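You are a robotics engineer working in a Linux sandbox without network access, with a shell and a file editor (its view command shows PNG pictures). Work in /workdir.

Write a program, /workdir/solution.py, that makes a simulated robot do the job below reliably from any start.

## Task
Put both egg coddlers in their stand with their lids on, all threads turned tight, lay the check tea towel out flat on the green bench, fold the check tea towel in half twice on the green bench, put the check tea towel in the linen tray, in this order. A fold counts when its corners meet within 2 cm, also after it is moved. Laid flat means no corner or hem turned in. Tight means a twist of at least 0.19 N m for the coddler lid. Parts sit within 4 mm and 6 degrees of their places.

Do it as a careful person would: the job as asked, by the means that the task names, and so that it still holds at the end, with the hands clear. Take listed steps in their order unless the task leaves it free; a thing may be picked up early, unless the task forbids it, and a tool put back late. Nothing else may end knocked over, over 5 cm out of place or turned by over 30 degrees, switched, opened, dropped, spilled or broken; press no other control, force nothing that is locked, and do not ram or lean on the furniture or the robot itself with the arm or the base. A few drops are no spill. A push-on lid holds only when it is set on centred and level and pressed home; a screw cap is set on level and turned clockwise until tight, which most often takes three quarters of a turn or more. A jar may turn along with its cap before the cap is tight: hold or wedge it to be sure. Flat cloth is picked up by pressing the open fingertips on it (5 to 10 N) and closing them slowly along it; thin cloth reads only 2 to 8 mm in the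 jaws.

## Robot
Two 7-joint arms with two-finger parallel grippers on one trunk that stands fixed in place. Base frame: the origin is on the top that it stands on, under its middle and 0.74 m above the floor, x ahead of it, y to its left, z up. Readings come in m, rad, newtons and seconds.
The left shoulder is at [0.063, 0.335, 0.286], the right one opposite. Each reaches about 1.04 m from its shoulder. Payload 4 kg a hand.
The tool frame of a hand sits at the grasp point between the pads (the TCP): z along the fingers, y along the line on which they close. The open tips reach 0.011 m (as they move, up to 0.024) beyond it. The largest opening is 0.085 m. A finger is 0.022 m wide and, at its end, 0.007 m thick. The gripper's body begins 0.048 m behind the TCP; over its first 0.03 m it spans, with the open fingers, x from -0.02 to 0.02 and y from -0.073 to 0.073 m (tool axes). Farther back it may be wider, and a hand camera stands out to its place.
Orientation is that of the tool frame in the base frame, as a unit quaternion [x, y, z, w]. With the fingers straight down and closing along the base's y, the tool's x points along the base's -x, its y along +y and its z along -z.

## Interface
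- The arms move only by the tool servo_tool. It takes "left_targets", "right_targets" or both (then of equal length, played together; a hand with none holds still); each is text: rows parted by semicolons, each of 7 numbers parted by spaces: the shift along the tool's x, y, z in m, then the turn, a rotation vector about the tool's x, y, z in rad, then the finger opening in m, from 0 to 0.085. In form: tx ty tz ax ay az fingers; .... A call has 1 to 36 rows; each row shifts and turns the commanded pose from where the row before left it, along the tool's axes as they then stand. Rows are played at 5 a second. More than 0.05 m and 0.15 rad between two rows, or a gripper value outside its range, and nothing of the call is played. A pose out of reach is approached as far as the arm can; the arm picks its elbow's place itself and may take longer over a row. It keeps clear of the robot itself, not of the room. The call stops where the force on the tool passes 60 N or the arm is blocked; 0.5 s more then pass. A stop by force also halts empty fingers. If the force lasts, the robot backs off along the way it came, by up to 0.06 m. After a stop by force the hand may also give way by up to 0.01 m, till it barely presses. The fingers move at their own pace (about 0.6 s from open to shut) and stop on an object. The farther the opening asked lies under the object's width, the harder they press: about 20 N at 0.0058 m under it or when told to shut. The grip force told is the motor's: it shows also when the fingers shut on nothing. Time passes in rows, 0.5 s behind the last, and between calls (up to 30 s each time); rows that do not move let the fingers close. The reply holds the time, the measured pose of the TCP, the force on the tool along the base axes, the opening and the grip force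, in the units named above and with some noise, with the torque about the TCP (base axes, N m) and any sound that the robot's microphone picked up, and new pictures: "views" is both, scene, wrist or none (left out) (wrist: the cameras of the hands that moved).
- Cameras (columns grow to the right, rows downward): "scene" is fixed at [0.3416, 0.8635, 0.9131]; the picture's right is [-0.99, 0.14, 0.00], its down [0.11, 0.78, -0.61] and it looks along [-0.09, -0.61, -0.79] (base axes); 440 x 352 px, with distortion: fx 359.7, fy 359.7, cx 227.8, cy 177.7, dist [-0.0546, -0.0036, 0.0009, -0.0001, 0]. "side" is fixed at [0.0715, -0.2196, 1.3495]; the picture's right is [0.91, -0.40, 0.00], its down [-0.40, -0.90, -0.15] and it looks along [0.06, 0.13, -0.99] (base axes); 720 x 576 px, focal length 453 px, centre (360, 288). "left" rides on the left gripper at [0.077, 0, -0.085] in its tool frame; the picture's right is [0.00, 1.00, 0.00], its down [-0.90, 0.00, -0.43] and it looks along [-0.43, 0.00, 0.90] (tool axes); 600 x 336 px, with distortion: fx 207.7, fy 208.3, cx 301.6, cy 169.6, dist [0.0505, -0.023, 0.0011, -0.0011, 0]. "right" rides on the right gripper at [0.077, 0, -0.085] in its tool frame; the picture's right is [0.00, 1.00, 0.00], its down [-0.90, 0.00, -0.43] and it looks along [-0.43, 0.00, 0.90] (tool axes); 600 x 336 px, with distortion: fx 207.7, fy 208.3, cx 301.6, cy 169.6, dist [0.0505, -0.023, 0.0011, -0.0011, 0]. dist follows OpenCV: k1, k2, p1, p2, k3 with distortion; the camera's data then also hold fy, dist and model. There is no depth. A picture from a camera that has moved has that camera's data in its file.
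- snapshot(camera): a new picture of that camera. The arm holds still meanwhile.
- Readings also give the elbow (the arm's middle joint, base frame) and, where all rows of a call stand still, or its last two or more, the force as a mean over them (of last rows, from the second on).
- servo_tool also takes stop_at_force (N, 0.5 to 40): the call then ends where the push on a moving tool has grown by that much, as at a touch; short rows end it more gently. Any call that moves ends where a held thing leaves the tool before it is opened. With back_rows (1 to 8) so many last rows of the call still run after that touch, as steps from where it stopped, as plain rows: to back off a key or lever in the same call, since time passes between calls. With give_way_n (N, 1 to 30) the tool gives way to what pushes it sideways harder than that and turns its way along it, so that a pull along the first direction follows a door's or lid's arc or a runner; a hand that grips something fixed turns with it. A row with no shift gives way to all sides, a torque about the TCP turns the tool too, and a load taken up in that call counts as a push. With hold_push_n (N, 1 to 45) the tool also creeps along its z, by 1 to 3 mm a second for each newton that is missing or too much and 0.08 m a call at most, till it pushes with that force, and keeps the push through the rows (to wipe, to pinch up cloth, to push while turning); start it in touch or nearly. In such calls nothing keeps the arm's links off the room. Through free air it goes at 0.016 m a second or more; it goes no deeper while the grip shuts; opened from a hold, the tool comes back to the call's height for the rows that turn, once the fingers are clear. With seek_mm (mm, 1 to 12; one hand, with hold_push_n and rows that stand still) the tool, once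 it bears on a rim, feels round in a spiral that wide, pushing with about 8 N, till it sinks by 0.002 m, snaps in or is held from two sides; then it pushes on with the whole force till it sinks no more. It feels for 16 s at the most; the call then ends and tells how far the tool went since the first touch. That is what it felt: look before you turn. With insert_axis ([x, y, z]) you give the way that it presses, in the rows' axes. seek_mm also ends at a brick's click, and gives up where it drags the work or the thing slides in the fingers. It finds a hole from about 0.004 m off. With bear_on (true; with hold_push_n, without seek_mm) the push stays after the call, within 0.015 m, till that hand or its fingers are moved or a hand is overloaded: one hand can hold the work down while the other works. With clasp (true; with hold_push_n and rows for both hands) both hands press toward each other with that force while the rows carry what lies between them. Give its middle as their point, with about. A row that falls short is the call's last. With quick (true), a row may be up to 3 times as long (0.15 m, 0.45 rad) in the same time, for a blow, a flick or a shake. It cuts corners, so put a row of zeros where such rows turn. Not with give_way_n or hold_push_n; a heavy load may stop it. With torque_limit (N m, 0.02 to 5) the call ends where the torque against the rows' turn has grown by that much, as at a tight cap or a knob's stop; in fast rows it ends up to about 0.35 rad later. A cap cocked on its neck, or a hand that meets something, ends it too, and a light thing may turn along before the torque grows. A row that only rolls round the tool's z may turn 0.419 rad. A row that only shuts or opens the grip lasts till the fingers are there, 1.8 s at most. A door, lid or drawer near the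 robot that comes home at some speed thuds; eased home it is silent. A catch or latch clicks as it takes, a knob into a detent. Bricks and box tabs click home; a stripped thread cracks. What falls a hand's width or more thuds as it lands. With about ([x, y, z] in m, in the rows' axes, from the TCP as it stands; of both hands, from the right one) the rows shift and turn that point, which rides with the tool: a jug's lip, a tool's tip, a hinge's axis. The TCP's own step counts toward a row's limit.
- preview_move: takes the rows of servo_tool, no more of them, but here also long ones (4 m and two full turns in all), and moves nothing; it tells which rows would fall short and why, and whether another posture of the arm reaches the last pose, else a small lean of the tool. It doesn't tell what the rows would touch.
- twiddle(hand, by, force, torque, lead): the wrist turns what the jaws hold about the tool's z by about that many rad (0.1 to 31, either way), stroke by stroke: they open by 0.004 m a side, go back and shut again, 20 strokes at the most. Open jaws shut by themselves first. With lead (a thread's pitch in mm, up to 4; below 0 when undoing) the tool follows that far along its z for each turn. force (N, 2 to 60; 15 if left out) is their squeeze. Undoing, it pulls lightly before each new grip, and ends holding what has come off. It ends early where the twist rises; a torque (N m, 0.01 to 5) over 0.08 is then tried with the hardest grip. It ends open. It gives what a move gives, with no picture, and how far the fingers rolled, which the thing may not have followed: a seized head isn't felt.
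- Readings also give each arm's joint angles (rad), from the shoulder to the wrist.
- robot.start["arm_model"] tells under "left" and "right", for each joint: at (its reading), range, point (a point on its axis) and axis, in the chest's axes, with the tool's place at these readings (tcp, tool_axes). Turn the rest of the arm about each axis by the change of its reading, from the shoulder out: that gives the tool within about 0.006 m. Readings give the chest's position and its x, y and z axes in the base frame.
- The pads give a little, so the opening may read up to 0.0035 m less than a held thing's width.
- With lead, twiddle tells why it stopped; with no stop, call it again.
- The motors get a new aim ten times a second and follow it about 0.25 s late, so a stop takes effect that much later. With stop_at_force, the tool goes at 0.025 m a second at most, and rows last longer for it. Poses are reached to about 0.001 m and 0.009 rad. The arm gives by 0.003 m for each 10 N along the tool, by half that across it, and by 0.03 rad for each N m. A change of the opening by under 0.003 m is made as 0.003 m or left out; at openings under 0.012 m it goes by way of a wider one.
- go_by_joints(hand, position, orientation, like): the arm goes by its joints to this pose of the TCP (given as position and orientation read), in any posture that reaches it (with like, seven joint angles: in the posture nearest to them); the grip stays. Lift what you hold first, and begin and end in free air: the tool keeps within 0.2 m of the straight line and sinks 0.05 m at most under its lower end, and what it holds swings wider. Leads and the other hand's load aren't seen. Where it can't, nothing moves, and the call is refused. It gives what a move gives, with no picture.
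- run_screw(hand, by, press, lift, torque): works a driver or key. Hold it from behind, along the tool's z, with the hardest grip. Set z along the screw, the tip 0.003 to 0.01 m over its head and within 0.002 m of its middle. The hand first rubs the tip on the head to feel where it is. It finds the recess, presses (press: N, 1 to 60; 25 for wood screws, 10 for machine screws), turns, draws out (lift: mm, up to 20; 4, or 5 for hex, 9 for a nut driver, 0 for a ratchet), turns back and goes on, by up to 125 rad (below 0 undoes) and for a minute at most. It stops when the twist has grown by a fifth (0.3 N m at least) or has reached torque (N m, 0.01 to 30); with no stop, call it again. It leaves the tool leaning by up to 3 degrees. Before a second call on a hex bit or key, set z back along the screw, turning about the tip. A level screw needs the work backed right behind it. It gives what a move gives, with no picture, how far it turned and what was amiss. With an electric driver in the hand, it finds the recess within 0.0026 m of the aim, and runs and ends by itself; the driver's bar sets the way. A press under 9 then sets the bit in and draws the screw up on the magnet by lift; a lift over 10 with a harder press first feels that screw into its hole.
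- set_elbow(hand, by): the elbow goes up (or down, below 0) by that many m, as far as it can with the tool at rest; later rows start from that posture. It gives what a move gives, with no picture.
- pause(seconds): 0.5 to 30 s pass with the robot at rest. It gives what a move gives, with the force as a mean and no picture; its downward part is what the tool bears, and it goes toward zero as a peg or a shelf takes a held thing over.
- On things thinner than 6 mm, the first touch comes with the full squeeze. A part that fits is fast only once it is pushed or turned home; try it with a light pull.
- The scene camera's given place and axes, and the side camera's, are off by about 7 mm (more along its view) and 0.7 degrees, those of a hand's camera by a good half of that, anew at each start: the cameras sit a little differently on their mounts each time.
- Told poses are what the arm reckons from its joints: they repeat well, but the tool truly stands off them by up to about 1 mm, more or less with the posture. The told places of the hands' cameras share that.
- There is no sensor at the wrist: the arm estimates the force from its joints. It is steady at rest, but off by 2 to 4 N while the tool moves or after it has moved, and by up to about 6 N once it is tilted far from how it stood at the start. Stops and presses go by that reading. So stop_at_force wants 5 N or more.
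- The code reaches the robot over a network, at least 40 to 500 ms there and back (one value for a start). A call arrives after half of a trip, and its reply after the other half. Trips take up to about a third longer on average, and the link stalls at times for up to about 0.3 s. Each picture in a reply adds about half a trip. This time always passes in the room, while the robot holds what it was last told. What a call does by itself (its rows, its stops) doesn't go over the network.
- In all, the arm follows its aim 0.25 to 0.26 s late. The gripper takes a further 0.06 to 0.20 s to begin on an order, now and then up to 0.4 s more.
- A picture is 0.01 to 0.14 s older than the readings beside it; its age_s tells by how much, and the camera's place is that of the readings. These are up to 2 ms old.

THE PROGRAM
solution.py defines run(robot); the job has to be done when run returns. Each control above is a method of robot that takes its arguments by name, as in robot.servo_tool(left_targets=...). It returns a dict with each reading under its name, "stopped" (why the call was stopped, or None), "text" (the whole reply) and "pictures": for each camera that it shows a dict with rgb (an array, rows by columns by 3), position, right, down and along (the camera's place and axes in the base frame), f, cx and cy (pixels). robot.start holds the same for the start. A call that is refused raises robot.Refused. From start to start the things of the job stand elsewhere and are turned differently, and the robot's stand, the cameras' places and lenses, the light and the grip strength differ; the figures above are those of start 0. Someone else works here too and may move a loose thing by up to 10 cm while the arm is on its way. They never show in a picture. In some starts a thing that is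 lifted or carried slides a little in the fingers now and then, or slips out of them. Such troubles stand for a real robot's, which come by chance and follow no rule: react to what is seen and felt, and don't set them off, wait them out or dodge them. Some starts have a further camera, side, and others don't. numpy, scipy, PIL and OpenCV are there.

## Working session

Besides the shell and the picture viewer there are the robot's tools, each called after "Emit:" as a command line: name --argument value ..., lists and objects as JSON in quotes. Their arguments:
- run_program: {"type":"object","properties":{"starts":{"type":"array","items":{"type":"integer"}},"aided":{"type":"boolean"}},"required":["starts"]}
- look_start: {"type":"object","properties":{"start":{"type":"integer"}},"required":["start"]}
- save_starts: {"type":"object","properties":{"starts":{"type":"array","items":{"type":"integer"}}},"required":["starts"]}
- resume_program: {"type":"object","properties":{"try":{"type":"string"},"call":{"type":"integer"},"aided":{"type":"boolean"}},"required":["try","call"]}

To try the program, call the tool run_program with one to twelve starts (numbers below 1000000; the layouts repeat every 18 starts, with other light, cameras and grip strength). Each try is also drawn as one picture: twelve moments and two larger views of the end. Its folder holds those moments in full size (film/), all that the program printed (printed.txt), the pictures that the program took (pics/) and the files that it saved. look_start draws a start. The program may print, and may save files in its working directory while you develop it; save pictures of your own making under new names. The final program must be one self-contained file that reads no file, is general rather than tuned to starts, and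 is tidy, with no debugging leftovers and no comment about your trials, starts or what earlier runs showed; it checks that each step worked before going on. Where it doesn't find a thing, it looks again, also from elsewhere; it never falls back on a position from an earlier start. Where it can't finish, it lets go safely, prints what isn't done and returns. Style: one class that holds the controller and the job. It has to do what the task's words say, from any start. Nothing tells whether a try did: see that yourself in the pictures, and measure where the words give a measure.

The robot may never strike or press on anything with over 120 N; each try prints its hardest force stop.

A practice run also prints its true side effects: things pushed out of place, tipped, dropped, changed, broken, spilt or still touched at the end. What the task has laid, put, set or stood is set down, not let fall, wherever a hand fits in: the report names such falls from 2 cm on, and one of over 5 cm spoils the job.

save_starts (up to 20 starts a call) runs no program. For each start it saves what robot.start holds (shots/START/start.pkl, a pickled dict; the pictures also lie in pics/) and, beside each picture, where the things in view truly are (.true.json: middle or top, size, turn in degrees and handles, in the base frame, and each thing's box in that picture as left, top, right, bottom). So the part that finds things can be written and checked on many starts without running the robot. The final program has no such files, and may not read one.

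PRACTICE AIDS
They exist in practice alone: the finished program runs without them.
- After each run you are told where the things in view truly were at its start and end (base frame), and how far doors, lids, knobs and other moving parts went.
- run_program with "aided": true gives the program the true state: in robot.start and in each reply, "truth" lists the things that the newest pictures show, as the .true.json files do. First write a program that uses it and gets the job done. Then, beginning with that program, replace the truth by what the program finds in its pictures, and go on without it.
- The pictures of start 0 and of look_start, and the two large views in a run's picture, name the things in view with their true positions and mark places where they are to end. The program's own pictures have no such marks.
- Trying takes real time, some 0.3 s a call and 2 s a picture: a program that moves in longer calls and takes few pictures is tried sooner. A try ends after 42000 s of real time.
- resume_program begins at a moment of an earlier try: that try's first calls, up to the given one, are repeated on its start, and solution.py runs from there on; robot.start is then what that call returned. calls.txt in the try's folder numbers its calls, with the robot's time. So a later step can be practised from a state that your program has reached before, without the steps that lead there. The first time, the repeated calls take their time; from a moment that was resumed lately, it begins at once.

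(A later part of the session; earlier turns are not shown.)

```bash
cd /workdir && cat src/00_head.py src/10_motion.py
```

```text
"""Close two egg coddlers and stand them in their stand; spread, fold and stow a tea towel.

A pose is the vector (x, y, z, yaw, tilt, roll). The hand camera sits on the side that yaw points to;
a positive tilt swings the fingers from straight down toward that side, a positive roll to its left.
"""
import cv2
import numpy as np
from scipy import ndimage, optimize
from scipy.spatial.transform import Rotation

HANDS = ("left", "right")
OPEN = 0.085
TO_WRIST = 0.31
SHOULDER = 0.286
MAST = ((0.0, 0.0, 0.025, 2.0), (0.0, 0.0, 0.055, 0.12))   # upright cylinders: x, y, radius, top

BENCH_DEPTH = 0.68
CELL = 0.004                        # grain of the maps of the bench
SURVEY = (((0.32, 0.14, 0.33, -1.57, 0.2), (0.4, 0.3, 0.33, 0, 0.15), (0.3, 0.3, 0.33, 1.57, 0.3),
           (0.24, 0.54, 0.33, 1.57, 0.15)),
          ((0.12, 0.62, 0.25, 1.57, 0), (0.42, 0.5, 0.25, 0, 0.1), (0.42, 0.1, 0.25, 0, 0.1)),
          ((0.3, 0.5, 0.22, 0.8, -0.1), (0.28, 0.12, 0.22, -0.8, -0.1), (0.36, -0.12, 0.3, -1.57, 0.3)))

WELL, WELL_FLOOR = 0.036, 0.012     # a well's distance from the stand's middle, and its floor
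LID_RESTS = 0.0525                  # height of a lid's lower edge while it rests loose on a jar
SEATED = 0.0897                     # the TCP is below this while it presses on a lid that is home
FEEL = 0.001 * np.array([(0, 0), (3, 0), (-3, 0), (0, 3), (0, -3), (6, 0), (-6, 0), (9, 0), (-9, 0)])
SWEEP = 5.4                         # turn of one screwing stroke
BULK = {"jar": [(0.027, 0.058)], "lid": [(0.029, 0.013), (0.012, 0.035)],
        "coddler": [(0.029, 0.063), (0.012, 0.085)]}                      # radius and top
GRIPS = {"jar": (0.053, 0.028), "lid": (0.0236, 0.0155), "coddler": (0.0236, 0.065)}   # width, height of tips

LONG, SHORT = 0.42, 0.313           # the towel's sides
CHECK = 0.048                       # distance between the red dots of its pattern, 9 by 7 of them
FINE = 0.002                        # grain of the map of the towel
TIP = 0.026                         # height of the TCP while the fingertips stand on cloth
BITE = 0.031                        # how much of an edge the fingers take
LEAD = 0.033                        # a fold of two layers forms this far ahead of the fingers
TRAY = np.array([0.1375, 0.1075])   # half of the tray's length and width


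def wrap(angle):
    return (angle + np.pi) % (2 * np.pi) - np.pi


def heading(angle):
    return np.stack([np.cos(angle), np.sin(angle)], -1)


def bearing(vector):
    return np.arctan2(vector[..., 1], vector[..., 0])


def norm(vector):
    return np.linalg.norm(vector, axis=-1)


def unit(vector):
    return vector / norm(vector)[..., None]


def tool_axes(pose):
    """The tool's x, y and z as the columns of a matrix, for one pose or an array of them."""
    c, s = np.cos(pose[..., 3]), np.sin(pose[..., 3])
    ct, st = np.cos(pose[..., 4]), np.sin(pose[..., 4])
    x, y, z = (np.stack(axis, -1) for axis in ((ct * c, ct * s, st), (s, -c, 0 * c), (st * c, st * s, -ct)))
    cr, sr = np.cos(pose[..., 5:]), np.sin(pose[..., 5:])
    return np.stack([x, cr * y + sr * z, cr * z - sr * y], -1)


def stance(place, z=0.0, yaw=0.0, tilt=0.0):
    """The pose, or the poses, at these places."""
    place = np.asarray(place, float)
    return np.stack(np.broadcast_arrays(place[..., 0], place[..., 1], z, yaw, tilt, 0), -1)


def leftward(vector):
    return vector[..., ::-1] * [-1, 1]


def raised(pose, by):
    return pose + stance((0, 0), by)


def at_height(pose, z):
    pose = np.array(pose, float)
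    pose[..., 2] = z
    return pose


def blend(start, end, steps):
    """Evenly spaced states after start, up to end, along the last axis but one."""
    share = np.linspace(0, 1, steps + 1)[1:, None]
    return start[..., None, :] + share * (end - start)[..., None, :]


def tip_reach(gap):
    """How far the fingertips stand beyond the TCP at this opening."""
    return np.interp(gap, [0, 0.035, 0.058, OPEN], [0.027, 0.0255, 0.021, 0.012])


def hand_balls(gap):
    """Balls (x, y, z, radius) in the tool frame that cover the hand; the first two are the tips."""
    tip, half = tip_reach(gap), gap / 2
    pairs = [(0, half + 0.002, tip - 0.008, 0.008), (0, half + 0.005, tip - 0.026, 0.012),
             (0, half + 0.012, -0.035, 0.017), (0, max(half + 0.01, 0.04), -0.065, 0.021),
             (0, 0.015, -0.115, 0.04), (0.085, 0.033, -0.097, 0.022)]
    middle = [(0.08, 0, -0.097, 0.022), (0, 0, -0.07, 0.022)]
    middle += [(0, 0, -back, 0.047) for back in (0.16, 0.21, 0.26, TO_WRIST)]
    return np.array([(x, side * y, z, r) for x, y, z, r in pairs for side in (1, -1)] + middle)


def cylinder_gap(balls, cylinders):
    """Distances between balls (..., 4) and upright cylinders (n, 4), as (..., n)."""
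    across = norm(balls[..., None, :2] - cylinders[:, :2]) - cylinders[:, 2]
    above = balls[..., None, 2] - cylinders[:, 3]
    outside = np.hypot(np.maximum(across, 0), np.maximum(above, 0))
    return outside + np.minimum(np.maximum(across, above), 0) - balls[..., None, 3]


def grid(x0, x1, y0, y1, cell):
    """Places on the bench as a picture: rows run along x and columns along y."""
    return np.stack(np.meshgrid(np.arange(x0, x1, cell), np.arange(y0, y1, cell), indexing="ij"), -1)


def sample(image, pixels):
    return cv2.remap(image, pixels, None, cv2.INTER_LINEAR)


def largest(mask, weights=1):
    """The connected part of a mask that holds the most weight."""
    labels, count = ndimage.label(mask)
    sums = ndimage.sum_labels(mask * weights, labels, np.arange(count + 1))
    return (labels == np.argmax(sums)) & mask


def summit(values):
    """Row and column of the highest value, to a fraction, and that value (0 if it lies on the edge)."""
    row, column = np.unravel_index(np.argmax(values), values.shape)
    if not (0 < row < values.shape[0] - 1 and 0 < column < values.shape[1] - 1):
        return np.array([row, column], float), 0.0
    lines = np.array([values[row - 1:row + 2, column], values[row, column - 1:column + 2]])
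    return [row, column] + lines @ (-0.5, 0, 0.5) / (lines @ (-1, 2, -1) + 1e-9), values[row, column]


def body(*rings, core=(0, 0)):
    """Points of a convex body: level rings (radius, height), drawn out round a core of these half sizes."""
    out = heading((np.arange(32) + 0.5) * np.pi / 16)
    return np.vstack([np.c_[radius * out + np.sign(out) * core, np.full(32, z)] for radius, z in rings])


SHAPES = {"jar": body((0.0268, 0.02), (0.0268, 0.046), (0.0244, 0.0562)),
          "lid": body((0.028, 0.011), (0.0095, 0.0335)),
          "coddler": body((0.0268, 0.02), (0.0268, 0.046), (0.028, 0.061), (0.0095, 0.0835)),
          "stand": body((0.0305, 0.001), (0.0305, 0.0105), core=(0.0405, 0.005)),
          "tray": body((0.013, 0.001), (0.013, 0.027), core=(0.126, 0.095))}
LOOKS = {"jar": ("grey", 0.046), "lid": ("grey", 0.011), "coddler": ("grey", 0.058),
         "stand": ("brown", 0.01), "tray": ("tan", 0.025)}   # the layer that shows a thing, height of its outline


class Job:
    """The controller of the two arms, and the job that they do."""

    def __init__(self, robot):
        self.robot = robot
        self.now = dict(robot.start)
        self.grip = {hand: OPEN for hand in HANDS}
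        chest = np.array(self.now["chest position"])
        self.arms = {}
        for hand in HANDS:
            arm = {key: np.array(value, float) for key, value in robot.start["arm_model"][hand].items()}
            arm["point"] += chest
            arm["tcp"] += chest
            arm["axis"] /= norm(arm["axis"])[:, None]
            arm["tool_axes"] = Rotation.from_matrix(arm["tool_axes"].T).as_matrix()
            self.arms[hand] = arm
        self.base = {hand: self.arms[hand]["point"][0, :2] for hand in HANDS}
        self.mount = {hand: np.zeros(6) for hand in HANDS}
        self.bench = {"back": -0.1}
        self.things, self.settled, self.cloth, self.overview = [], [], np.zeros((0, 2)), []
        self.taken = self.towel = self.tray_home = None
        self.lane, self.nearest, self.misses = 0.0, 0.18, 0
        self.chance = np.random.default_rng(0)

    # ------------------------------------------------------------------ readings and rows

    def call(self, control, **arguments):
        reply = getattr(self.robot, control)(**arguments)
        self.now.update(reply)
        return reply

    def pose(self, hand):
        axes = Rotation.from_quat(self.now[hand + "_orientation"]).as_matrix()
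        return np.r_[self.now[hand + "_position"], bearing(axes[:, 0]), np.arcsin(axes[2, 0]),
                     np.arctan2(-axes[2, 1], -axes[2, 2])]

    def gap(self, hand):
        return self.now[hand + "_finger_gap"]

    def play(self, paths, grips=None, **options):
        """Play one row for each pose of the hands' paths. Returns why it stopped, or None."""
        texts = {}
        for hand, path in paths.items():
            places = np.vstack([self.now[hand + "_position"], path[:, :3]])
            turns = Rotation.concatenate([Rotation.from_quat(self.now[hand + "_orientation"]),
                                          Rotation.from_matrix(tool_axes(path))])
            back = turns[:-1].inv()
            openings = np.broadcast_to((grips or {}).get(hand, self.grip[hand]), len(path))
            rows = np.c_[back.apply(np.diff(places, axis=0)), (back * turns[1:]).as_rotvec(), openings]
            texts[hand] = [" ".join(f"{value:.5f}" for value in row) for row in rows]
            self.grip[hand] = float(openings[-1])
        for first in range(0, len(path), 36):
            targets = {hand + "_targets": "; ".join(rows[first:first + 36]) for hand, rows in texts.items()}
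            stopped = self.call("servo_tool", **targets, **options)["stopped"]
            if stopped:
                return stopped
        return None

    def roll(self, hand, turns, grips, **options):
        """Rows that stay in place and only roll about the fingers or work them."""
        turns, grips = np.broadcast_arrays(turns, grips)
        self.grip[hand] = float(grips[-1])
        rows = "; ".join(f"0 0 0 0 0 {turn:.4f} {grip:.4f}" for turn, grip in zip(turns, grips))
        return self.call("servo_tool", **{hand + "_targets": rows}, **options)["stopped"]

    def fingers(self, hand, opening):
        self.roll(hand, [0], opening)
        return self.gap(hand)

    def paced(self, corners, step=0.042, ease=False):
        """Rows along the lines through the hands' corners, all hands keeping time."""
        lines = {}
        for hand, way in corners.items():
            lines[hand] = np.vstack([self.pose(hand), way])
            lines[hand][0, 3] = lines[hand][1, 3] - wrap(lines[hand][1, 3] - lines[hand][0, 3])
        moves = np.stack([np.diff(line, axis=0) for line in lines.values()])
        effort = np.maximum(norm(moves[..., :3]) / step, norm(moves[..., 3:]) / 0.135).max(0)
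        clock = np.r_[0, np.cumsum(effort + 1e-6)]
        share = np.linspace(0, 1, int(clock[-1] * (1.5 if ease else 1)) + 2)[1:]
        ticks = clock[-1] * (share ** 2 * (3 - 2 * share) if ease else share)
        return {hand: np.stack([np.interp(ticks, clock, column) for column in line.T], -1)
                for hand, line in lines.items()}

    def move(self, hand, way, grip=None, step=0.042, **options):
        """Go in straight lines through one pose or several. Returns why it stopped, or None."""
        return self.play(self.paced({hand: way}, step), None if grip is None else {hand: grip}, **options)

    def go(self, hand, way, **options):
        """A move through free air, which has to arrive."""
        stopped = self.move(hand, way, **options)
        if stopped or norm(self.pose(hand)[:3] - np.atleast_2d(way)[-1, :3]) > 0.012:
            raise RuntimeError(f"the {hand} hand did not arrive: {stopped or 'out of reach'}")

    # ------------------------------------------------------------------ planning

    def chain(self, hand, angles):
        """Joint points, joint axes, TCP and tool axes for a batch of joint angles."""
        arm = self.arms[hand]
        turn, shift = np.tile(np.eye(3), (len(angles), 1, 1)), np.zeros((len(angles), 3))
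        points, axes = [], []
        for point, axis, angle in zip(arm["point"], arm["axis"], (angles - arm["at"]).T):
            points.append(turn @ point + shift)
            axes.append(turn @ axis)
            turn = turn @ Rotation.from_rotvec(angle[:, None] * axis).as_matrix()
            shift = points[-1] - turn @ point
        return np.stack(points, 1), np.stack(axes, 1), turn @ arm["tcp"] + shift, turn @ arm["tool_axes"]

    def arm_balls(self, hand, angles, gap):
        """Balls that cover the hand, then the forearm, then the upper arm, in the base frame."""
        points, _, tcp, axes = self.chain(hand, angles)
        local = hand_balls(gap)
        centres = np.concatenate([tcp[:, None] + local[:, :3] @ axes.transpose(0, 2, 1),
                                  blend(points[:, 5], points[:, 3], 4), blend(points[:, 3], points[:, 1], 5)], 1)
        radii = np.r_[local[:, 3], [0.05] * 9]
        return np.concatenate([centres, np.broadcast_to(radii[:, None], centres.shape[:2] + (1,))], -1)

    def follow(self, hand, paths, angles=None):
        """Joint angles along a batch of paths, as the servo would find them, and what they miss by."""
        angles = np.broadcast_to(self.now[hand + "_joint angles"] if angles is None else angles, (len(paths), 7))
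        course, misses, limits = [], [], self.arms[hand]["range"]
        for poses in paths.transpose(1, 0, 2):
            for _ in range(3):
                points, axes, tcp, turned = self.chain(hand, angles)
                twist = Rotation.from_matrix(tool_axes(poses) @ turned.transpose(0, 2, 1)).as_rotvec()
                error = np.c_[poses[:, :3] - tcp, twist]
                slopes = np.concatenate([np.cross(axes, tcp[:, None] - points), axes], -1)
                square = slopes.transpose(0, 2, 1) @ slopes + 1e-4 * np.eye(6)
                ease = np.clip(angles, limits[:, 0] + 0.25, limits[:, 1] - 0.25) - angles
                rest = error[..., None] - slopes.transpose(0, 2, 1) @ ease[..., None]
                angles = angles + np.clip(ease + (slopes @ np.linalg.solve(square, rest))[..., 0], -0.4, 0.4)
            course.append(angles)
            misses.append(norm(error[:, :3]))
        return np.stack(course, 1), np.stack(misses, 1)

    def slack(self, hand, paths, gap=None, skip=(), angles=None, beside=None):
        """For each path, the least room (m) that it leaves to joint limits, the robot and the things.

        beside holds the joint angles of the other arm along the paths, if that moves too.
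        """
        course, misses = self.follow(hand, paths, angles)
        limits = self.arms[hand]["range"]
        rooms = [0.12 * np.minimum(course - limits[:, 0], limits[:, 1] - course).min(-1),
                 0.12 * (course[..., 3] - 0.35), 0.05 - 10 * misses]
        balls = self.arm_balls(hand, course.reshape(-1, 7), self.grip[hand] if gap is None else gap)
        balls = balls.reshape(course.shape[:2] + (-1, 4))
        other = HANDS[hand == "left"]
        fixed = np.array(MAST + ((*self.base[other], 0.05, 0.35),))
        rooms.append(cylinder_gap(balls, fixed).min((-1, -2)) - 0.012)
        rooms.append(cylinder_gap(balls[:, :, :-7], np.array([(*self.base[hand], 0.05, 0.35)])).min((-1, -2)) - 0.012)
        rooms.append((balls[..., 0] - balls[..., 3]).min(-1) - self.bench["back"] - 0.01)
        rooms.append((balls[:, :, 2:, 2] - balls[:, :, 2:, 3]).min(-1) + 0.01)
        things = [cylinder for thing in self.things if not any(thing is one for one in skip)
                  for cylinder in self.cylinders(thing)]
        if things:
            rooms.append(2 * cylinder_gap(balls, np.array(things)).min((-1, -2)))
        if beside is None:
            theirs = self.arm_balls(other, np.array([self.now[other + "_joint angles"]]), self.grip[other])[0]
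        else:
            theirs = self.arm_balls(other, beside.reshape(-1, 7), gap).reshape(course.shape[:2] + (1, -1, 4))
        apart = norm(balls[..., None, :3] - theirs[..., :3]) - balls[..., None, 3] - theirs[..., 3]
        rooms = np.array(rooms + [apart.min((-1, -2)) - 0.012])
        if angles is None:      # a tight spot that the arm is in already must not keep it from leaving
            rooms -= np.minimum(rooms[..., :1] - 0.01, 0) * np.linspace(1, 0, rooms.shape[-1])
        return np.min(rooms, axis=(0, 2))

    def twist(self, hand, poses):
        """How far the hand is turned in these poses from the way that its arm points."""
        return wrap(poses[..., 3] - bearing(poses[..., :2] - self.base[hand]))

    def routes(self, hand, start, goals, over, varied=False):
        """Paths from start to the goals: up to the height over, round the arm's base, and down.

        Varied ones, but for the first, swerve to the arm's own side and time their parts by chance.
        """
        start, goals = np.broadcast_arrays(start, goals)
        ends = []
        for pose in (start, goals):
            away = pose[..., :2] - self.base[hand]
            ends.append(np.stack([norm(away), bearing(away), np.maximum(pose[..., 2], over),
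                                  self.twist(hand, pose), pose[..., 4], pose[..., 5]], -1))
        share, swerve = np.linspace(0, 1, 17)[:, None], 0
        if varied:
            amount = np.linspace(0, 1, len(goals))[:, None, None] ** 0.5
            late, early = 0.4 * amount * self.chance.random((2, len(goals), 1, 6))
            swerve = amount * self.chance.random(late.shape) * np.sin(np.pi * share)
            swerve *= (0.08, np.sign(self.base[hand][1]), 0.1, 0, 0, 0)
            share = np.clip((share - late) / (1 - late - early), 0, 1)
        polar = ends[0][..., None, :] + share * (ends[1] - ends[0])[..., None, :] + swerve
        arc = np.concatenate([self.base[hand] + polar[..., :1] * heading(polar[..., 1]), polar[..., 2:]], -1)
        arc[..., 3] += polar[..., 1]
        first, last = arc[..., 0, :], arc[..., -1, :]
        return np.concatenate([blend(at_height(first, start[..., 2]), first, 3), arc[..., 1:, :],
                               blend(last, at_height(last, goals[..., 2]), 5)], -2)

    def pick_route(self, hand, goals, over, gap=None, skip=(), merit=0.0):
        """The best of the routes to several goals that would all do, or None if none is free."""
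        start = self.pose(hand)
        paths = self.routes(hand, start, goals, over)
        room = self.slack(hand, paths, gap, skip)
        turning = norm(paths[:, -1, 3:] - paths[:, 0, 3:])
        best = np.argmax(np.minimum(room, 0.03) + np.where(room > 0, merit - 0.002 * turning, -1))
        return paths[best] if room[best] > 0 else None

    def elbow_up(self, hand, pose):
        """Joint angles that reach a pose with the elbow up."""
        azimuth, sense = bearing(pose[:2] - self.base[hand]), np.sign(self.arms[hand]["axis"][0, 2])
        seed = [sense * azimuth, 0.4, 0, 1.8, 0, 1.0, sense * wrap(pose[3] - azimuth)]
        return self.follow(hand, np.tile(pose, (1, 4, 1)), np.array(seed))[0][0, -1]

    def rest(self, hand):
        return stance(self.base[hand] + [0.32, 0], 0.33, 0, 0.15)

    def unwind(self, hand, pose):
        """Go by the joints to a pose in free air, into the posture with the elbow up."""
        self.call("go_by_joints", hand=hand, position=pose[:3].tolist(), like=self.elbow_up(hand, pose).tolist(),
                  orientation=Rotation.from_matrix(tool_axes(pose)).as_quat().tolist())

    def lift_elbow(self, hand, slump=0.01):
        """Bring an elbow that has swung sideways, and so sunk by more than slump, back up."""
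        points = self.chain(hand, np.array([self.now[hand + "_joint angles"]]))[0][0]
        line = (points[5] - points[1]) / norm(points[5] - points[1])
        out = points[3] - points[1] - line * (line @ (points[3] - points[1]))
        missing = norm(out) * norm(line[:2]) - out[2]
        if missing > slump:
            self.call("set_elbow", hand=hand, by=float(missing))

    def planned(self, hand, plan):
        """The path that plan() gives from here or, failing that, from a fresh posture."""
        self.lift_elbow(hand, 0.07)
        path = plan()
        if path is None:
            here = self.pose(hand)
            away = here[:2] - self.base[hand]
            fresh = stance(self.base[hand] + away * max(1, 0.32 / norm(away)), max(here[2], 0.22), bearing(away))
            self.move(hand, self.routes(hand, here, fresh, 0.22))
            self.unwind(hand, fresh)
            path = plan()
        return path

    def travel(self, hand, goals, grip=None, over=0.2, needed=True):
        """Take the empty hand through the air to one of these poses, the earlier ones preferred."""
        goals = np.atleast_2d(goals)
        if norm(self.pose(hand)[:3] - goals[0, :3]) < 0.005 and abs(wrap(self.pose(hand)[3] - goals[0, 3])) < 0.05:
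            return True
        path = self.planned(hand, lambda: self.pick_route(hand, goals, over, grip, merit=-0.003 * np.arange(len(goals))))
        if path is not None:
            self.go(hand, path, grip=grip)
        elif needed:
            raise RuntimeError(f"the {hand} hand finds no free way")
        return path is not None

    def park(self, hand):
        side = np.sign(self.base[hand][1])
        self.travel(hand, self.rest(hand) + stance((0, side * 0.05)), grip=OPEN)
        self.lift_elbow(hand)
```

```bash
cd /workdir && cat src/20_camera.py
```

```text
    # ------------------------------------------------------------------ cameras

    def look(self, hand):
        """A new picture from this hand's camera."""
        picture = dict(self.call("snapshot", camera=hand)["pictures"][hand])
        picture.update(hand=hand, gaps={side: self.gap(side) for side in HANDS},
                       angles={side: np.array([self.now[side + "_joint angles"]]) for side in HANDS})
        return self.develop(picture)

    def develop(self, picture):
        """Add to a picture where the robot does not hide the view, and its colours against the bench's."""
        rgb = picture["rgb"].astype(np.float32)
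        height, width = rgb.shape[:2]
        coarse = np.stack(np.meshgrid(np.arange(1.5, width, 4), np.arange(1.5, height, 4)), -1)
        origin, rays = self.rays(picture, coarse)
        balls = [self.arm_balls(side, picture["angles"][side], picture["gaps"][side])[0] for side in HANDS]
        for x, y, radius, top in MAST + tuple((*self.base[side], 0.05, 0.3) for side in HANDS):
            balls.append([(x, y, z, radius + 0.006) for z in np.arange(0.02, min(top, 0.6), radius * 0.8)])
        balls = np.vstack(balls)
        offsets = balls[:, :3] - origin
        reach = norm(offsets) ** 2 - (balls[:, 3] + 0.003) ** 2
        hidden = (rays @ offsets[reach > 0.001].T > np.sqrt(reach[reach > 0.001])).any(-1)
        hidden = np.uint8(cv2.resize(np.float32(hidden), (width, height)) > 0.2)
        dark = np.uint8(cv2.blur(rgb.max(-1), (3, 3)) < 0.45 * np.percentile(rgb[..., 1], 75))
        hidden = cv2.dilate(hidden | dark & cv2.dilate(hidden, np.ones((41, 41))), np.ones((5, 5))) > 0
        level = np.log(cv2.GaussianBlur(rgb, (0, 0), 0.6) + 8)
        tint = level[..., ::2] - level[..., 1:2]
        clear = tint[~hidden][::5]
        green = np.median(clear[clear @ (0.6, 0.4) < np.percentile(clear @ (0.6, 0.4), 12)], axis=0)
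        for _ in range(3):
            green = np.median(clear[norm(clear - green) < 0.09], axis=0)
        tint -= green
        pale, warm = tint @ np.float32([0.6, 0.8]), tint @ np.float32([0.8, -0.6])
        picture.update(seen=np.float32(~hidden), light=level[..., 1], pale=pale, warm=warm,
                       grey=np.clip(pale / 0.2, 0, 1) * np.clip((0.4 - warm) / 0.2, 0, 1),
                       brown=np.clip(warm / 0.7, 0, 1), tan=np.clip((warm - 0.5 * pale) / 0.3, 0, 1))
        return picture

    def camera(self, picture):
        """The camera's place and axes, with the error of its mount taken out."""
        axes = np.array([picture["right"], picture["down"], picture["along"]]).T
        mount = self.mount[picture["hand"]]
        return picture["position"] + axes @ mount[:3], axes @ Rotation.from_rotvec(mount[3:]).as_matrix()

    def project(self, picture, points):
        """Pixels of points in the base frame; far outside the picture for what it cannot show."""
        origin, axes = self.camera(picture)
        local = (points - origin) @ axes
        x, y = np.moveaxis(local[..., :2] / np.maximum(local[..., 2:], 1e-3), -1, 0)
        k1, k2, p1, p2, k3 = picture.get("dist", [0] * 5)
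        r2 = x * x + y * y
        bulge = 1 + r2 * (k1 + r2 * (k2 + r2 * k3))
        u = picture["cx"] + picture["f"] * (x * bulge + 2 * p1 * x * y + p2 * (r2 + 2 * x * x))
        v = picture["cy"] + picture.get("fy", picture["f"]) * (y * bulge + p1 * (r2 + 2 * y * y) + 2 * p2 * x * y)
        return np.where(r2[..., None] < 2.6, np.stack([u, v], -1), -99).astype(np.float32)

    def rays(self, picture, pixels):
        """The camera's place, and the unit directions in which these pixels look."""
        lens = np.array([[picture["f"], 0, picture["cx"]], [0, picture.get("fy", picture["f"]), picture["cy"]],
                         [0, 0, 1]])
        flat = cv2.undistortPoints(np.float64(pixels).reshape(-1, 1, 2), lens, np.float64(picture.get("dist", [0] * 5)))
        origin, axes = self.camera(picture)
        rays = np.c_[flat[:, 0], np.ones(len(flat))] @ axes.T
        return origin, (rays / norm(rays)[:, None]).reshape(pixels.shape[:-1] + (3,))

    def from_above(self, picture, places, z, *layers):
        """Whether each of a grid of places at height z is in view, and the named layers there."""
        pixels = self.project(picture, np.dstack([places, np.full(places.shape[:2], z)]))
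        return [sample(picture["seen"], pixels) > 0.99] + [sample(picture[layer], pixels) for layer in layers]

    def calibrate(self, pictures):
        """Find the error of a hand camera's mount from marks that several of its pictures show."""
        hand, cell, half, play = pictures[0]["hand"], 0.0015, 9, 12
        places = grid(0.1, 0.56, -0.4, 0.6, cell)
        views = [self.from_above(picture, places, 0.012, "light", "warm", "pale") for picture in pictures]
        whole = [cv2.erode(np.uint8(view[0]), np.ones((2 * half + 7,) * 2)) for view in views]
        views = [np.dstack(view[1:]) for view in views]
        on_bench, tracks = self.inside_bench(places) > 0.02, []
        for first, view in enumerate(views):
            matt = cv2.dilate(np.uint8((view[..., 1] > 0.12) & (view[..., 2] > 0.17) & on_bench), np.ones((9, 9)))
            marks = cv2.goodFeaturesToTrack(view[..., 0].copy(), 60, 0.02, 7, mask=whole[first] & matt, blockSize=5)
            for column, row in np.int32([] if marks is None else marks[:, 0]):
                patch = view[row - half:row + half + 1, column - half:column + half + 1]
                track = np.full((len(views), 2), np.nan)
                for index, other in enumerate(views):
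                    reach = half + play
                    if min(row, column) < reach or not whole[index][row, column]:
                        continue
                    window = other[row - reach:row + reach + 1, column - reach:column + reach + 1]
                    match = cv2.matchTemplate(window, patch, cv2.TM_CCOEFF_NORMED)
                    spot, score = summit(match)
                    if score > 0.8:
                        place = np.r_[places[row, column] + (spot - play) * cell, 0.012]
                        track[index] = self.project(pictures[index], place)
                if np.isfinite(track[:, 0]).sum() > 1:
                    tracks.append(track)
        if len(tracks) < 20:
            raise RuntimeError(f"the {hand} camera shows too few marks to be calibrated")
        found = np.isfinite(tracks)[..., :1]
        tracks = np.where(found, tracks, 100.0)
        spread = np.repeat([0.003, 0.005], 3)

        def misfit(mount):
            self.mount[hand] = mount * spread
            origins, rays = zip(*(self.rays(picture, tracks[:, index]) for index, picture in enumerate(pictures)))
            origins, rays = np.array(origins), np.stack(rays, 1)
            across = (np.eye(3) - rays[..., None] * rays[..., None, :]) * found[..., None]
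            points = np.linalg.solve(across.sum(1), (across @ origins[..., None]).sum(1))[:, None, :, 0]
            misses = (across @ (points - origins)[..., None])[..., 0] / norm(points - origins)[..., None]
            misses = misses[found[..., 0]].ravel() / 0.002
            return np.r_[np.sign(misses) * np.sqrt(np.log1p(misses ** 2)), 2 * mount]

        self.mount[hand] = optimize.least_squares(misfit, np.zeros(6)).x * spread

    @staticmethod
    def points(thing):
        return Rotation.from_rotvec([0, 0, thing["yaw"]]).apply(SHAPES[thing["kind"]]) + [*thing["at"], thing["z"]]

    def contrast(self, picture, thing, state, offset):
        """How sharply the picture changes from thing to bench at each seen point of its outline."""
        pixels = self.project(picture, self.points(dict(thing, at=state[:2], yaw=state[2])))
        if pixels.min() == -99:
            return np.zeros(0)
        hull = cv2.convexHull(pixels)[:, 0]
        hull = np.vstack([hull, hull[:1]])
        along = np.r_[0, np.cumsum(norm(np.diff(hull, axis=0)))]
        rim = np.stack([np.interp(np.arange(72) / 72 * along[-1], along, line) for line in hull.T], -1)
        out = (np.roll(rim, -1, 0) - np.roll(rim, 1, 0))[:, ::-1] * [1, -1]
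        sides = np.float32(rim + np.array([-offset, offset])[:, None, None] * out / (norm(out)[:, None] + 1e-9))
        inside, outside = sample(picture[LOOKS[thing["kind"]][0]], sides)
        return (inside - outside)[sample(picture["seen"], sides).min(0) > 0.99]

    def fit(self, thing, pictures, reach=0.006):
        """Move a thing's outline to where it fits the pictures best. Returns how well it does, up to 1."""
        free = 3 if thing["kind"] in ("stand", "tray") else 2
        state = np.r_[thing["at"], thing["yaw"]]
        scale = np.array([1, 1, 12])[:free]

        def edges(values, offset):
            return np.concatenate([self.contrast(picture, thing, np.r_[values, state[free:]], offset)
                                   for picture in pictures])

        for offset, step in ((4, reach), (1.6, 0.002)):
            simplex = state[:free] + np.vstack([np.zeros(free), step * np.diag(scale)])
            state[:free] = optimize.minimize(lambda values: -np.sum(edges(values, offset)), state[:free],
                                             method="Nelder-Mead",
                                             options=dict(initial_simplex=simplex, xatol=1e-4, fatol=1)).x
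        thing.update(at=state[:2].copy(), yaw=state[2])
        found = edges(state[:free], 2.5)
        return found.sum() / max(len(found), 50)

    # ------------------------------------------------------------------ finding things

    def mosaic(self, pictures, places, z, layer):
        """The mean of a layer over the pictures that show each place, and how many do."""
        seen, values = np.array([self.from_above(picture, places, z, layer) for picture in pictures]).swapaxes(0, 1)
        return (seen * values).sum(0) / np.maximum(seen.sum(0), 1), seen.sum(0)

    def measure_bench(self, pictures):
        places = grid(0.26, 0.7, -0.8, 0.9, CELL)
        pale, count = self.mosaic(pictures, places, 0, "pale")
        bare = (np.hypot(pale, self.mosaic(pictures, places, 0, "warm")[0]) < 0.11) & (count > 0)
        bare = ndimage.binary_opening(bare, np.ones((9, 9)))
        front, ys = places[bare.sum(1) > 60, 0, 0].max() - 0.007, places[0, bare.any(0), 1]
        self.bench = {"back": front - BENCH_DEPTH, "front": front, "right": ys.min() + 0.008, "left": ys.max() - 0.008}

    def inside_bench(self, places):
        """How far these places lie inside the bench's edges."""
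        x, y = places[..., 0], places[..., 1]
        return np.min([x - self.bench["back"], self.bench["front"] - x,
                       y - self.bench["right"], self.bench["left"] - y], axis=0)

    def search(self, kind, pictures, most):
        """Up to this many things of a kind that the pictures may show, each with its score."""
        places = grid(-0.3, 0.7, -0.8, 0.9, CELL)
        layer, z = LOOKS[kind]
        evidence = np.float32(self.mosaic(pictures, places, z, layer)[0] * (self.inside_bench(places) > 0.005))
        yaws = np.arange(0, np.pi, np.pi / 24) if kind in ("stand", "tray") else [0.0]
        half = int(norm(SHAPES[kind][:, :2]).max() / CELL) + 6
        responses = []
        for yaw in yaws:
            inside = np.zeros((2 * half + 1,) * 2, np.uint8)
            outline = self.points(dict(kind=kind, at=(0, 0), z=0, yaw=yaw))[:, 1::-1] / CELL + half
            cv2.fillConvexPoly(inside, cv2.convexHull(np.int32(outline.round())), 1)
            ring = cv2.dilate(inside, np.ones((9, 9))) - cv2.dilate(inside, np.ones((3, 3)))
            responses.append(cv2.filter2D(evidence, -1, inside / inside.sum() - ring / ring.sum()))
        response, best_yaw = np.max(responses, axis=0), np.argmax(responses, axis=0)
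        found = []
        while len(found) < most and response.max() > 0.12:
            index = np.unravel_index(np.argmax(response), response.shape)
            response[norm(places - places[index]) < 0.04] = 0
            thing = dict(kind=kind, at=places[index], z=0.0, yaw=yaws[best_yaw[index]])
            if kind in ("jar", "coddler") and any(norm(thing["at"] - well) < 0.02 for well in self.wells()):
                thing["z"] = WELL_FLOOR
            self.fit(thing, pictures)
            thing["score"] = self.likeness(thing, pictures)
            found.append(thing)
        return found

    def likeness(self, thing, pictures):
        """High where the outline shows nearly all round. A dark middle is a jar's mouth, and no lid."""
        state = np.r_[thing["at"], thing["yaw"]]
        edges = np.concatenate([self.contrast(picture, thing, state, 2.5) for picture in pictures])
        if len(edges) < 20:
            return 0.0
        score = (edges.mean() + np.percentile(edges, 25)) / 2 * min(1, len(edges) / 72)
        if thing["kind"] in ("lid", "coddler"):
            top = body((0.012, BULK[thing["kind"]][0][1]), (0.055, 0)).reshape(2, -1, 3) + [*thing["at"], thing["z"]]
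            shades = []
            for picture in pictures:
                pixels = self.project(picture, top)
                if sample(picture["seen"], pixels).mean() > 0.85:
                    shades.append(np.diff(np.median(sample(picture["light"], pixels), axis=1))[0])
            score -= 0.5 * max(0, np.mean(shades or [0]) - 0.3)
        return score

    def cloth_map(self, pictures, places):
        """Where the towel lies: the largest pale patch with red marks on it."""
        pale, warm = (self.mosaic(pictures, places, 0.008, layer)[0] for layer in ("pale", "warm"))
        patches = ndimage.binary_opening((pale > 0.08) & (warm < pale + 0.12) & (self.inside_bench(places) > 0.005),
                                         iterations=round(0.012 / (places[1, 0, 0] - places[0, 0, 0])))
        return ndimage.binary_fill_holes(largest(patches, (pale > 0.15) & (warm > 0.08)))

    def sort_out(self, pictures):
        """Tell from the pictures where the stand, the tray, the towel and the coddlers' parts are."""
        places = grid(-0.3, 0.7, -0.8, 0.9, CELL)
        cloth = self.cloth_map(pictures, places)
        self.cloth = places[::2, ::2][cloth[::2, ::2]]
        self.things = self.settled + [thing for kind in ("tray", "stand")[:1 if self.settled else 2]
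                                      for thing in self.search(kind, pictures, 1) if thing["score"] > 0.15]
        guesses = [thing for kind in ("jar", "lid", "coddler") for thing in self.search(kind, pictures, 7)]
        small = []
        for thing in sorted(guesses, key=lambda thing: -thing["score"]):
            if thing["score"] > 0.18 and all(norm(thing["at"] - one["at"]) > 0.045 for one in small + self.settled):
                small.append(thing)
        self.things += [thing for thing in small if thing["kind"] != "lid"][:2 - len(self.find("coddler"))]
        self.things += [thing for thing in small if thing["kind"] == "lid"][:len(self.find("jar"))]

    def find(self, kind):
        return [thing for thing in self.things if thing["kind"] == kind]

    def wells(self):
        return [stand["at"] + side * WELL * heading(stand["yaw"]) for stand in self.find("stand") for side in (-1, 1)]

    def all_found(self):
        closed = len(self.find("coddler"))
        return ([len(self.find(kind)) for kind in ("stand", "tray", "jar", "lid")] == [1, 1, 2 - closed, 2 - closed]
                and len(self.cloth) > 0)

    def view_from(self, hand, poses):
        """Pictures from those of the poses that the hand can get to."""
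        pictures = []
        for pose in poses:
            if self.travel(hand, np.r_[pose, 0], needed=False):
                pictures.append(self.look(hand))
        return pictures

    def get_ready(self):
        """Bring both arms into their working posture, and calibrate their cameras on the towel."""
        self.overview = []
        for hand in reversed(HANDS):
            self.unwind(hand, self.rest(hand))
            self.overview.append(self.look(hand))
        self.measure_bench(self.overview)
        places = grid(-0.3, 0.7, -0.8, 0.9, CELL)
        cloth = self.cloth_map(self.overview, places)
        middle = places[cloth].mean(0) if cloth.any() else np.array([0.3, 0.0])
        for hand, first in zip(reversed(HANDS), self.overview):
            outward = bearing(middle - self.base[hand])
            pictures = [first]
            for turn, tilt, aside in ((-1.5, 0.45, 0.03), (0, -0.1, -0.02), (1.5, 0.45, 0.03), (0, 0.7, 0.12)):
                if self.travel(hand, self.viewpoints(middle, 0.2, outward + turn, tilt, aside), needed=False):
                    pictures.append(self.look(hand))
            self.calibrate(pictures)
            if hand == "right":
                self.park(hand)

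    @staticmethod
    def viewpoints(place, height, yaw, tilt, short):
        """Poses of about this yaw, best first, whose TCP stays this far short of being above the place."""
        yaws = yaw + np.array([0, 0.3, -0.3, 0.6, -0.6])
        return stance(place - short * heading(yaws), height, yaws, tilt)

    def survey(self):
        """Find everything on the bench, from more and more sides till nothing is missing."""
        self.park("right")
        pictures = [self.look("right")]
        for poses in SURVEY:
            pictures += self.view_from("left", poses)
            self.measure_bench(pictures + self.overview)
            self.sort_out(pictures)
            if self.all_found():
                return
        raise RuntimeError("some of the things cannot be found")

    def hide(self, picture, things):
        """Count the parts of a picture that show these things as unseen."""
        hidden = np.zeros(picture["seen"].shape, np.uint8)
        for thing in things:
            hull = cv2.convexHull(self.project(picture, self.points(thing)))
            if hull.min() > -99:
                cv2.fillConvexPoly(hidden, np.int32(hull), 1)
        picture["seen"] *= 1 - cv2.dilate(hidden, np.ones((7, 7)))

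    def locate(self, thing, picture, held=None):
        """Sharpen a thing's place from a close picture. It has to be where it was thought to be."""
        self.hide(picture, [other for other in self.things + [held] if other and other["kind"] in BULK
                            and norm(other["at"] - thing["at"]) > 0.02 and not (self.taken and other is self.taken[0])])
        seen = dict(thing)
        if self.fit(seen, [picture]) < 0.15 or norm(seen["at"] - thing["at"]) > 0.012:
            self.settled = [] if thing["kind"] == "stand" else self.settled
            raise RuntimeError(f"the {thing['kind']} is not where it was")
        thing.update(seen)
```

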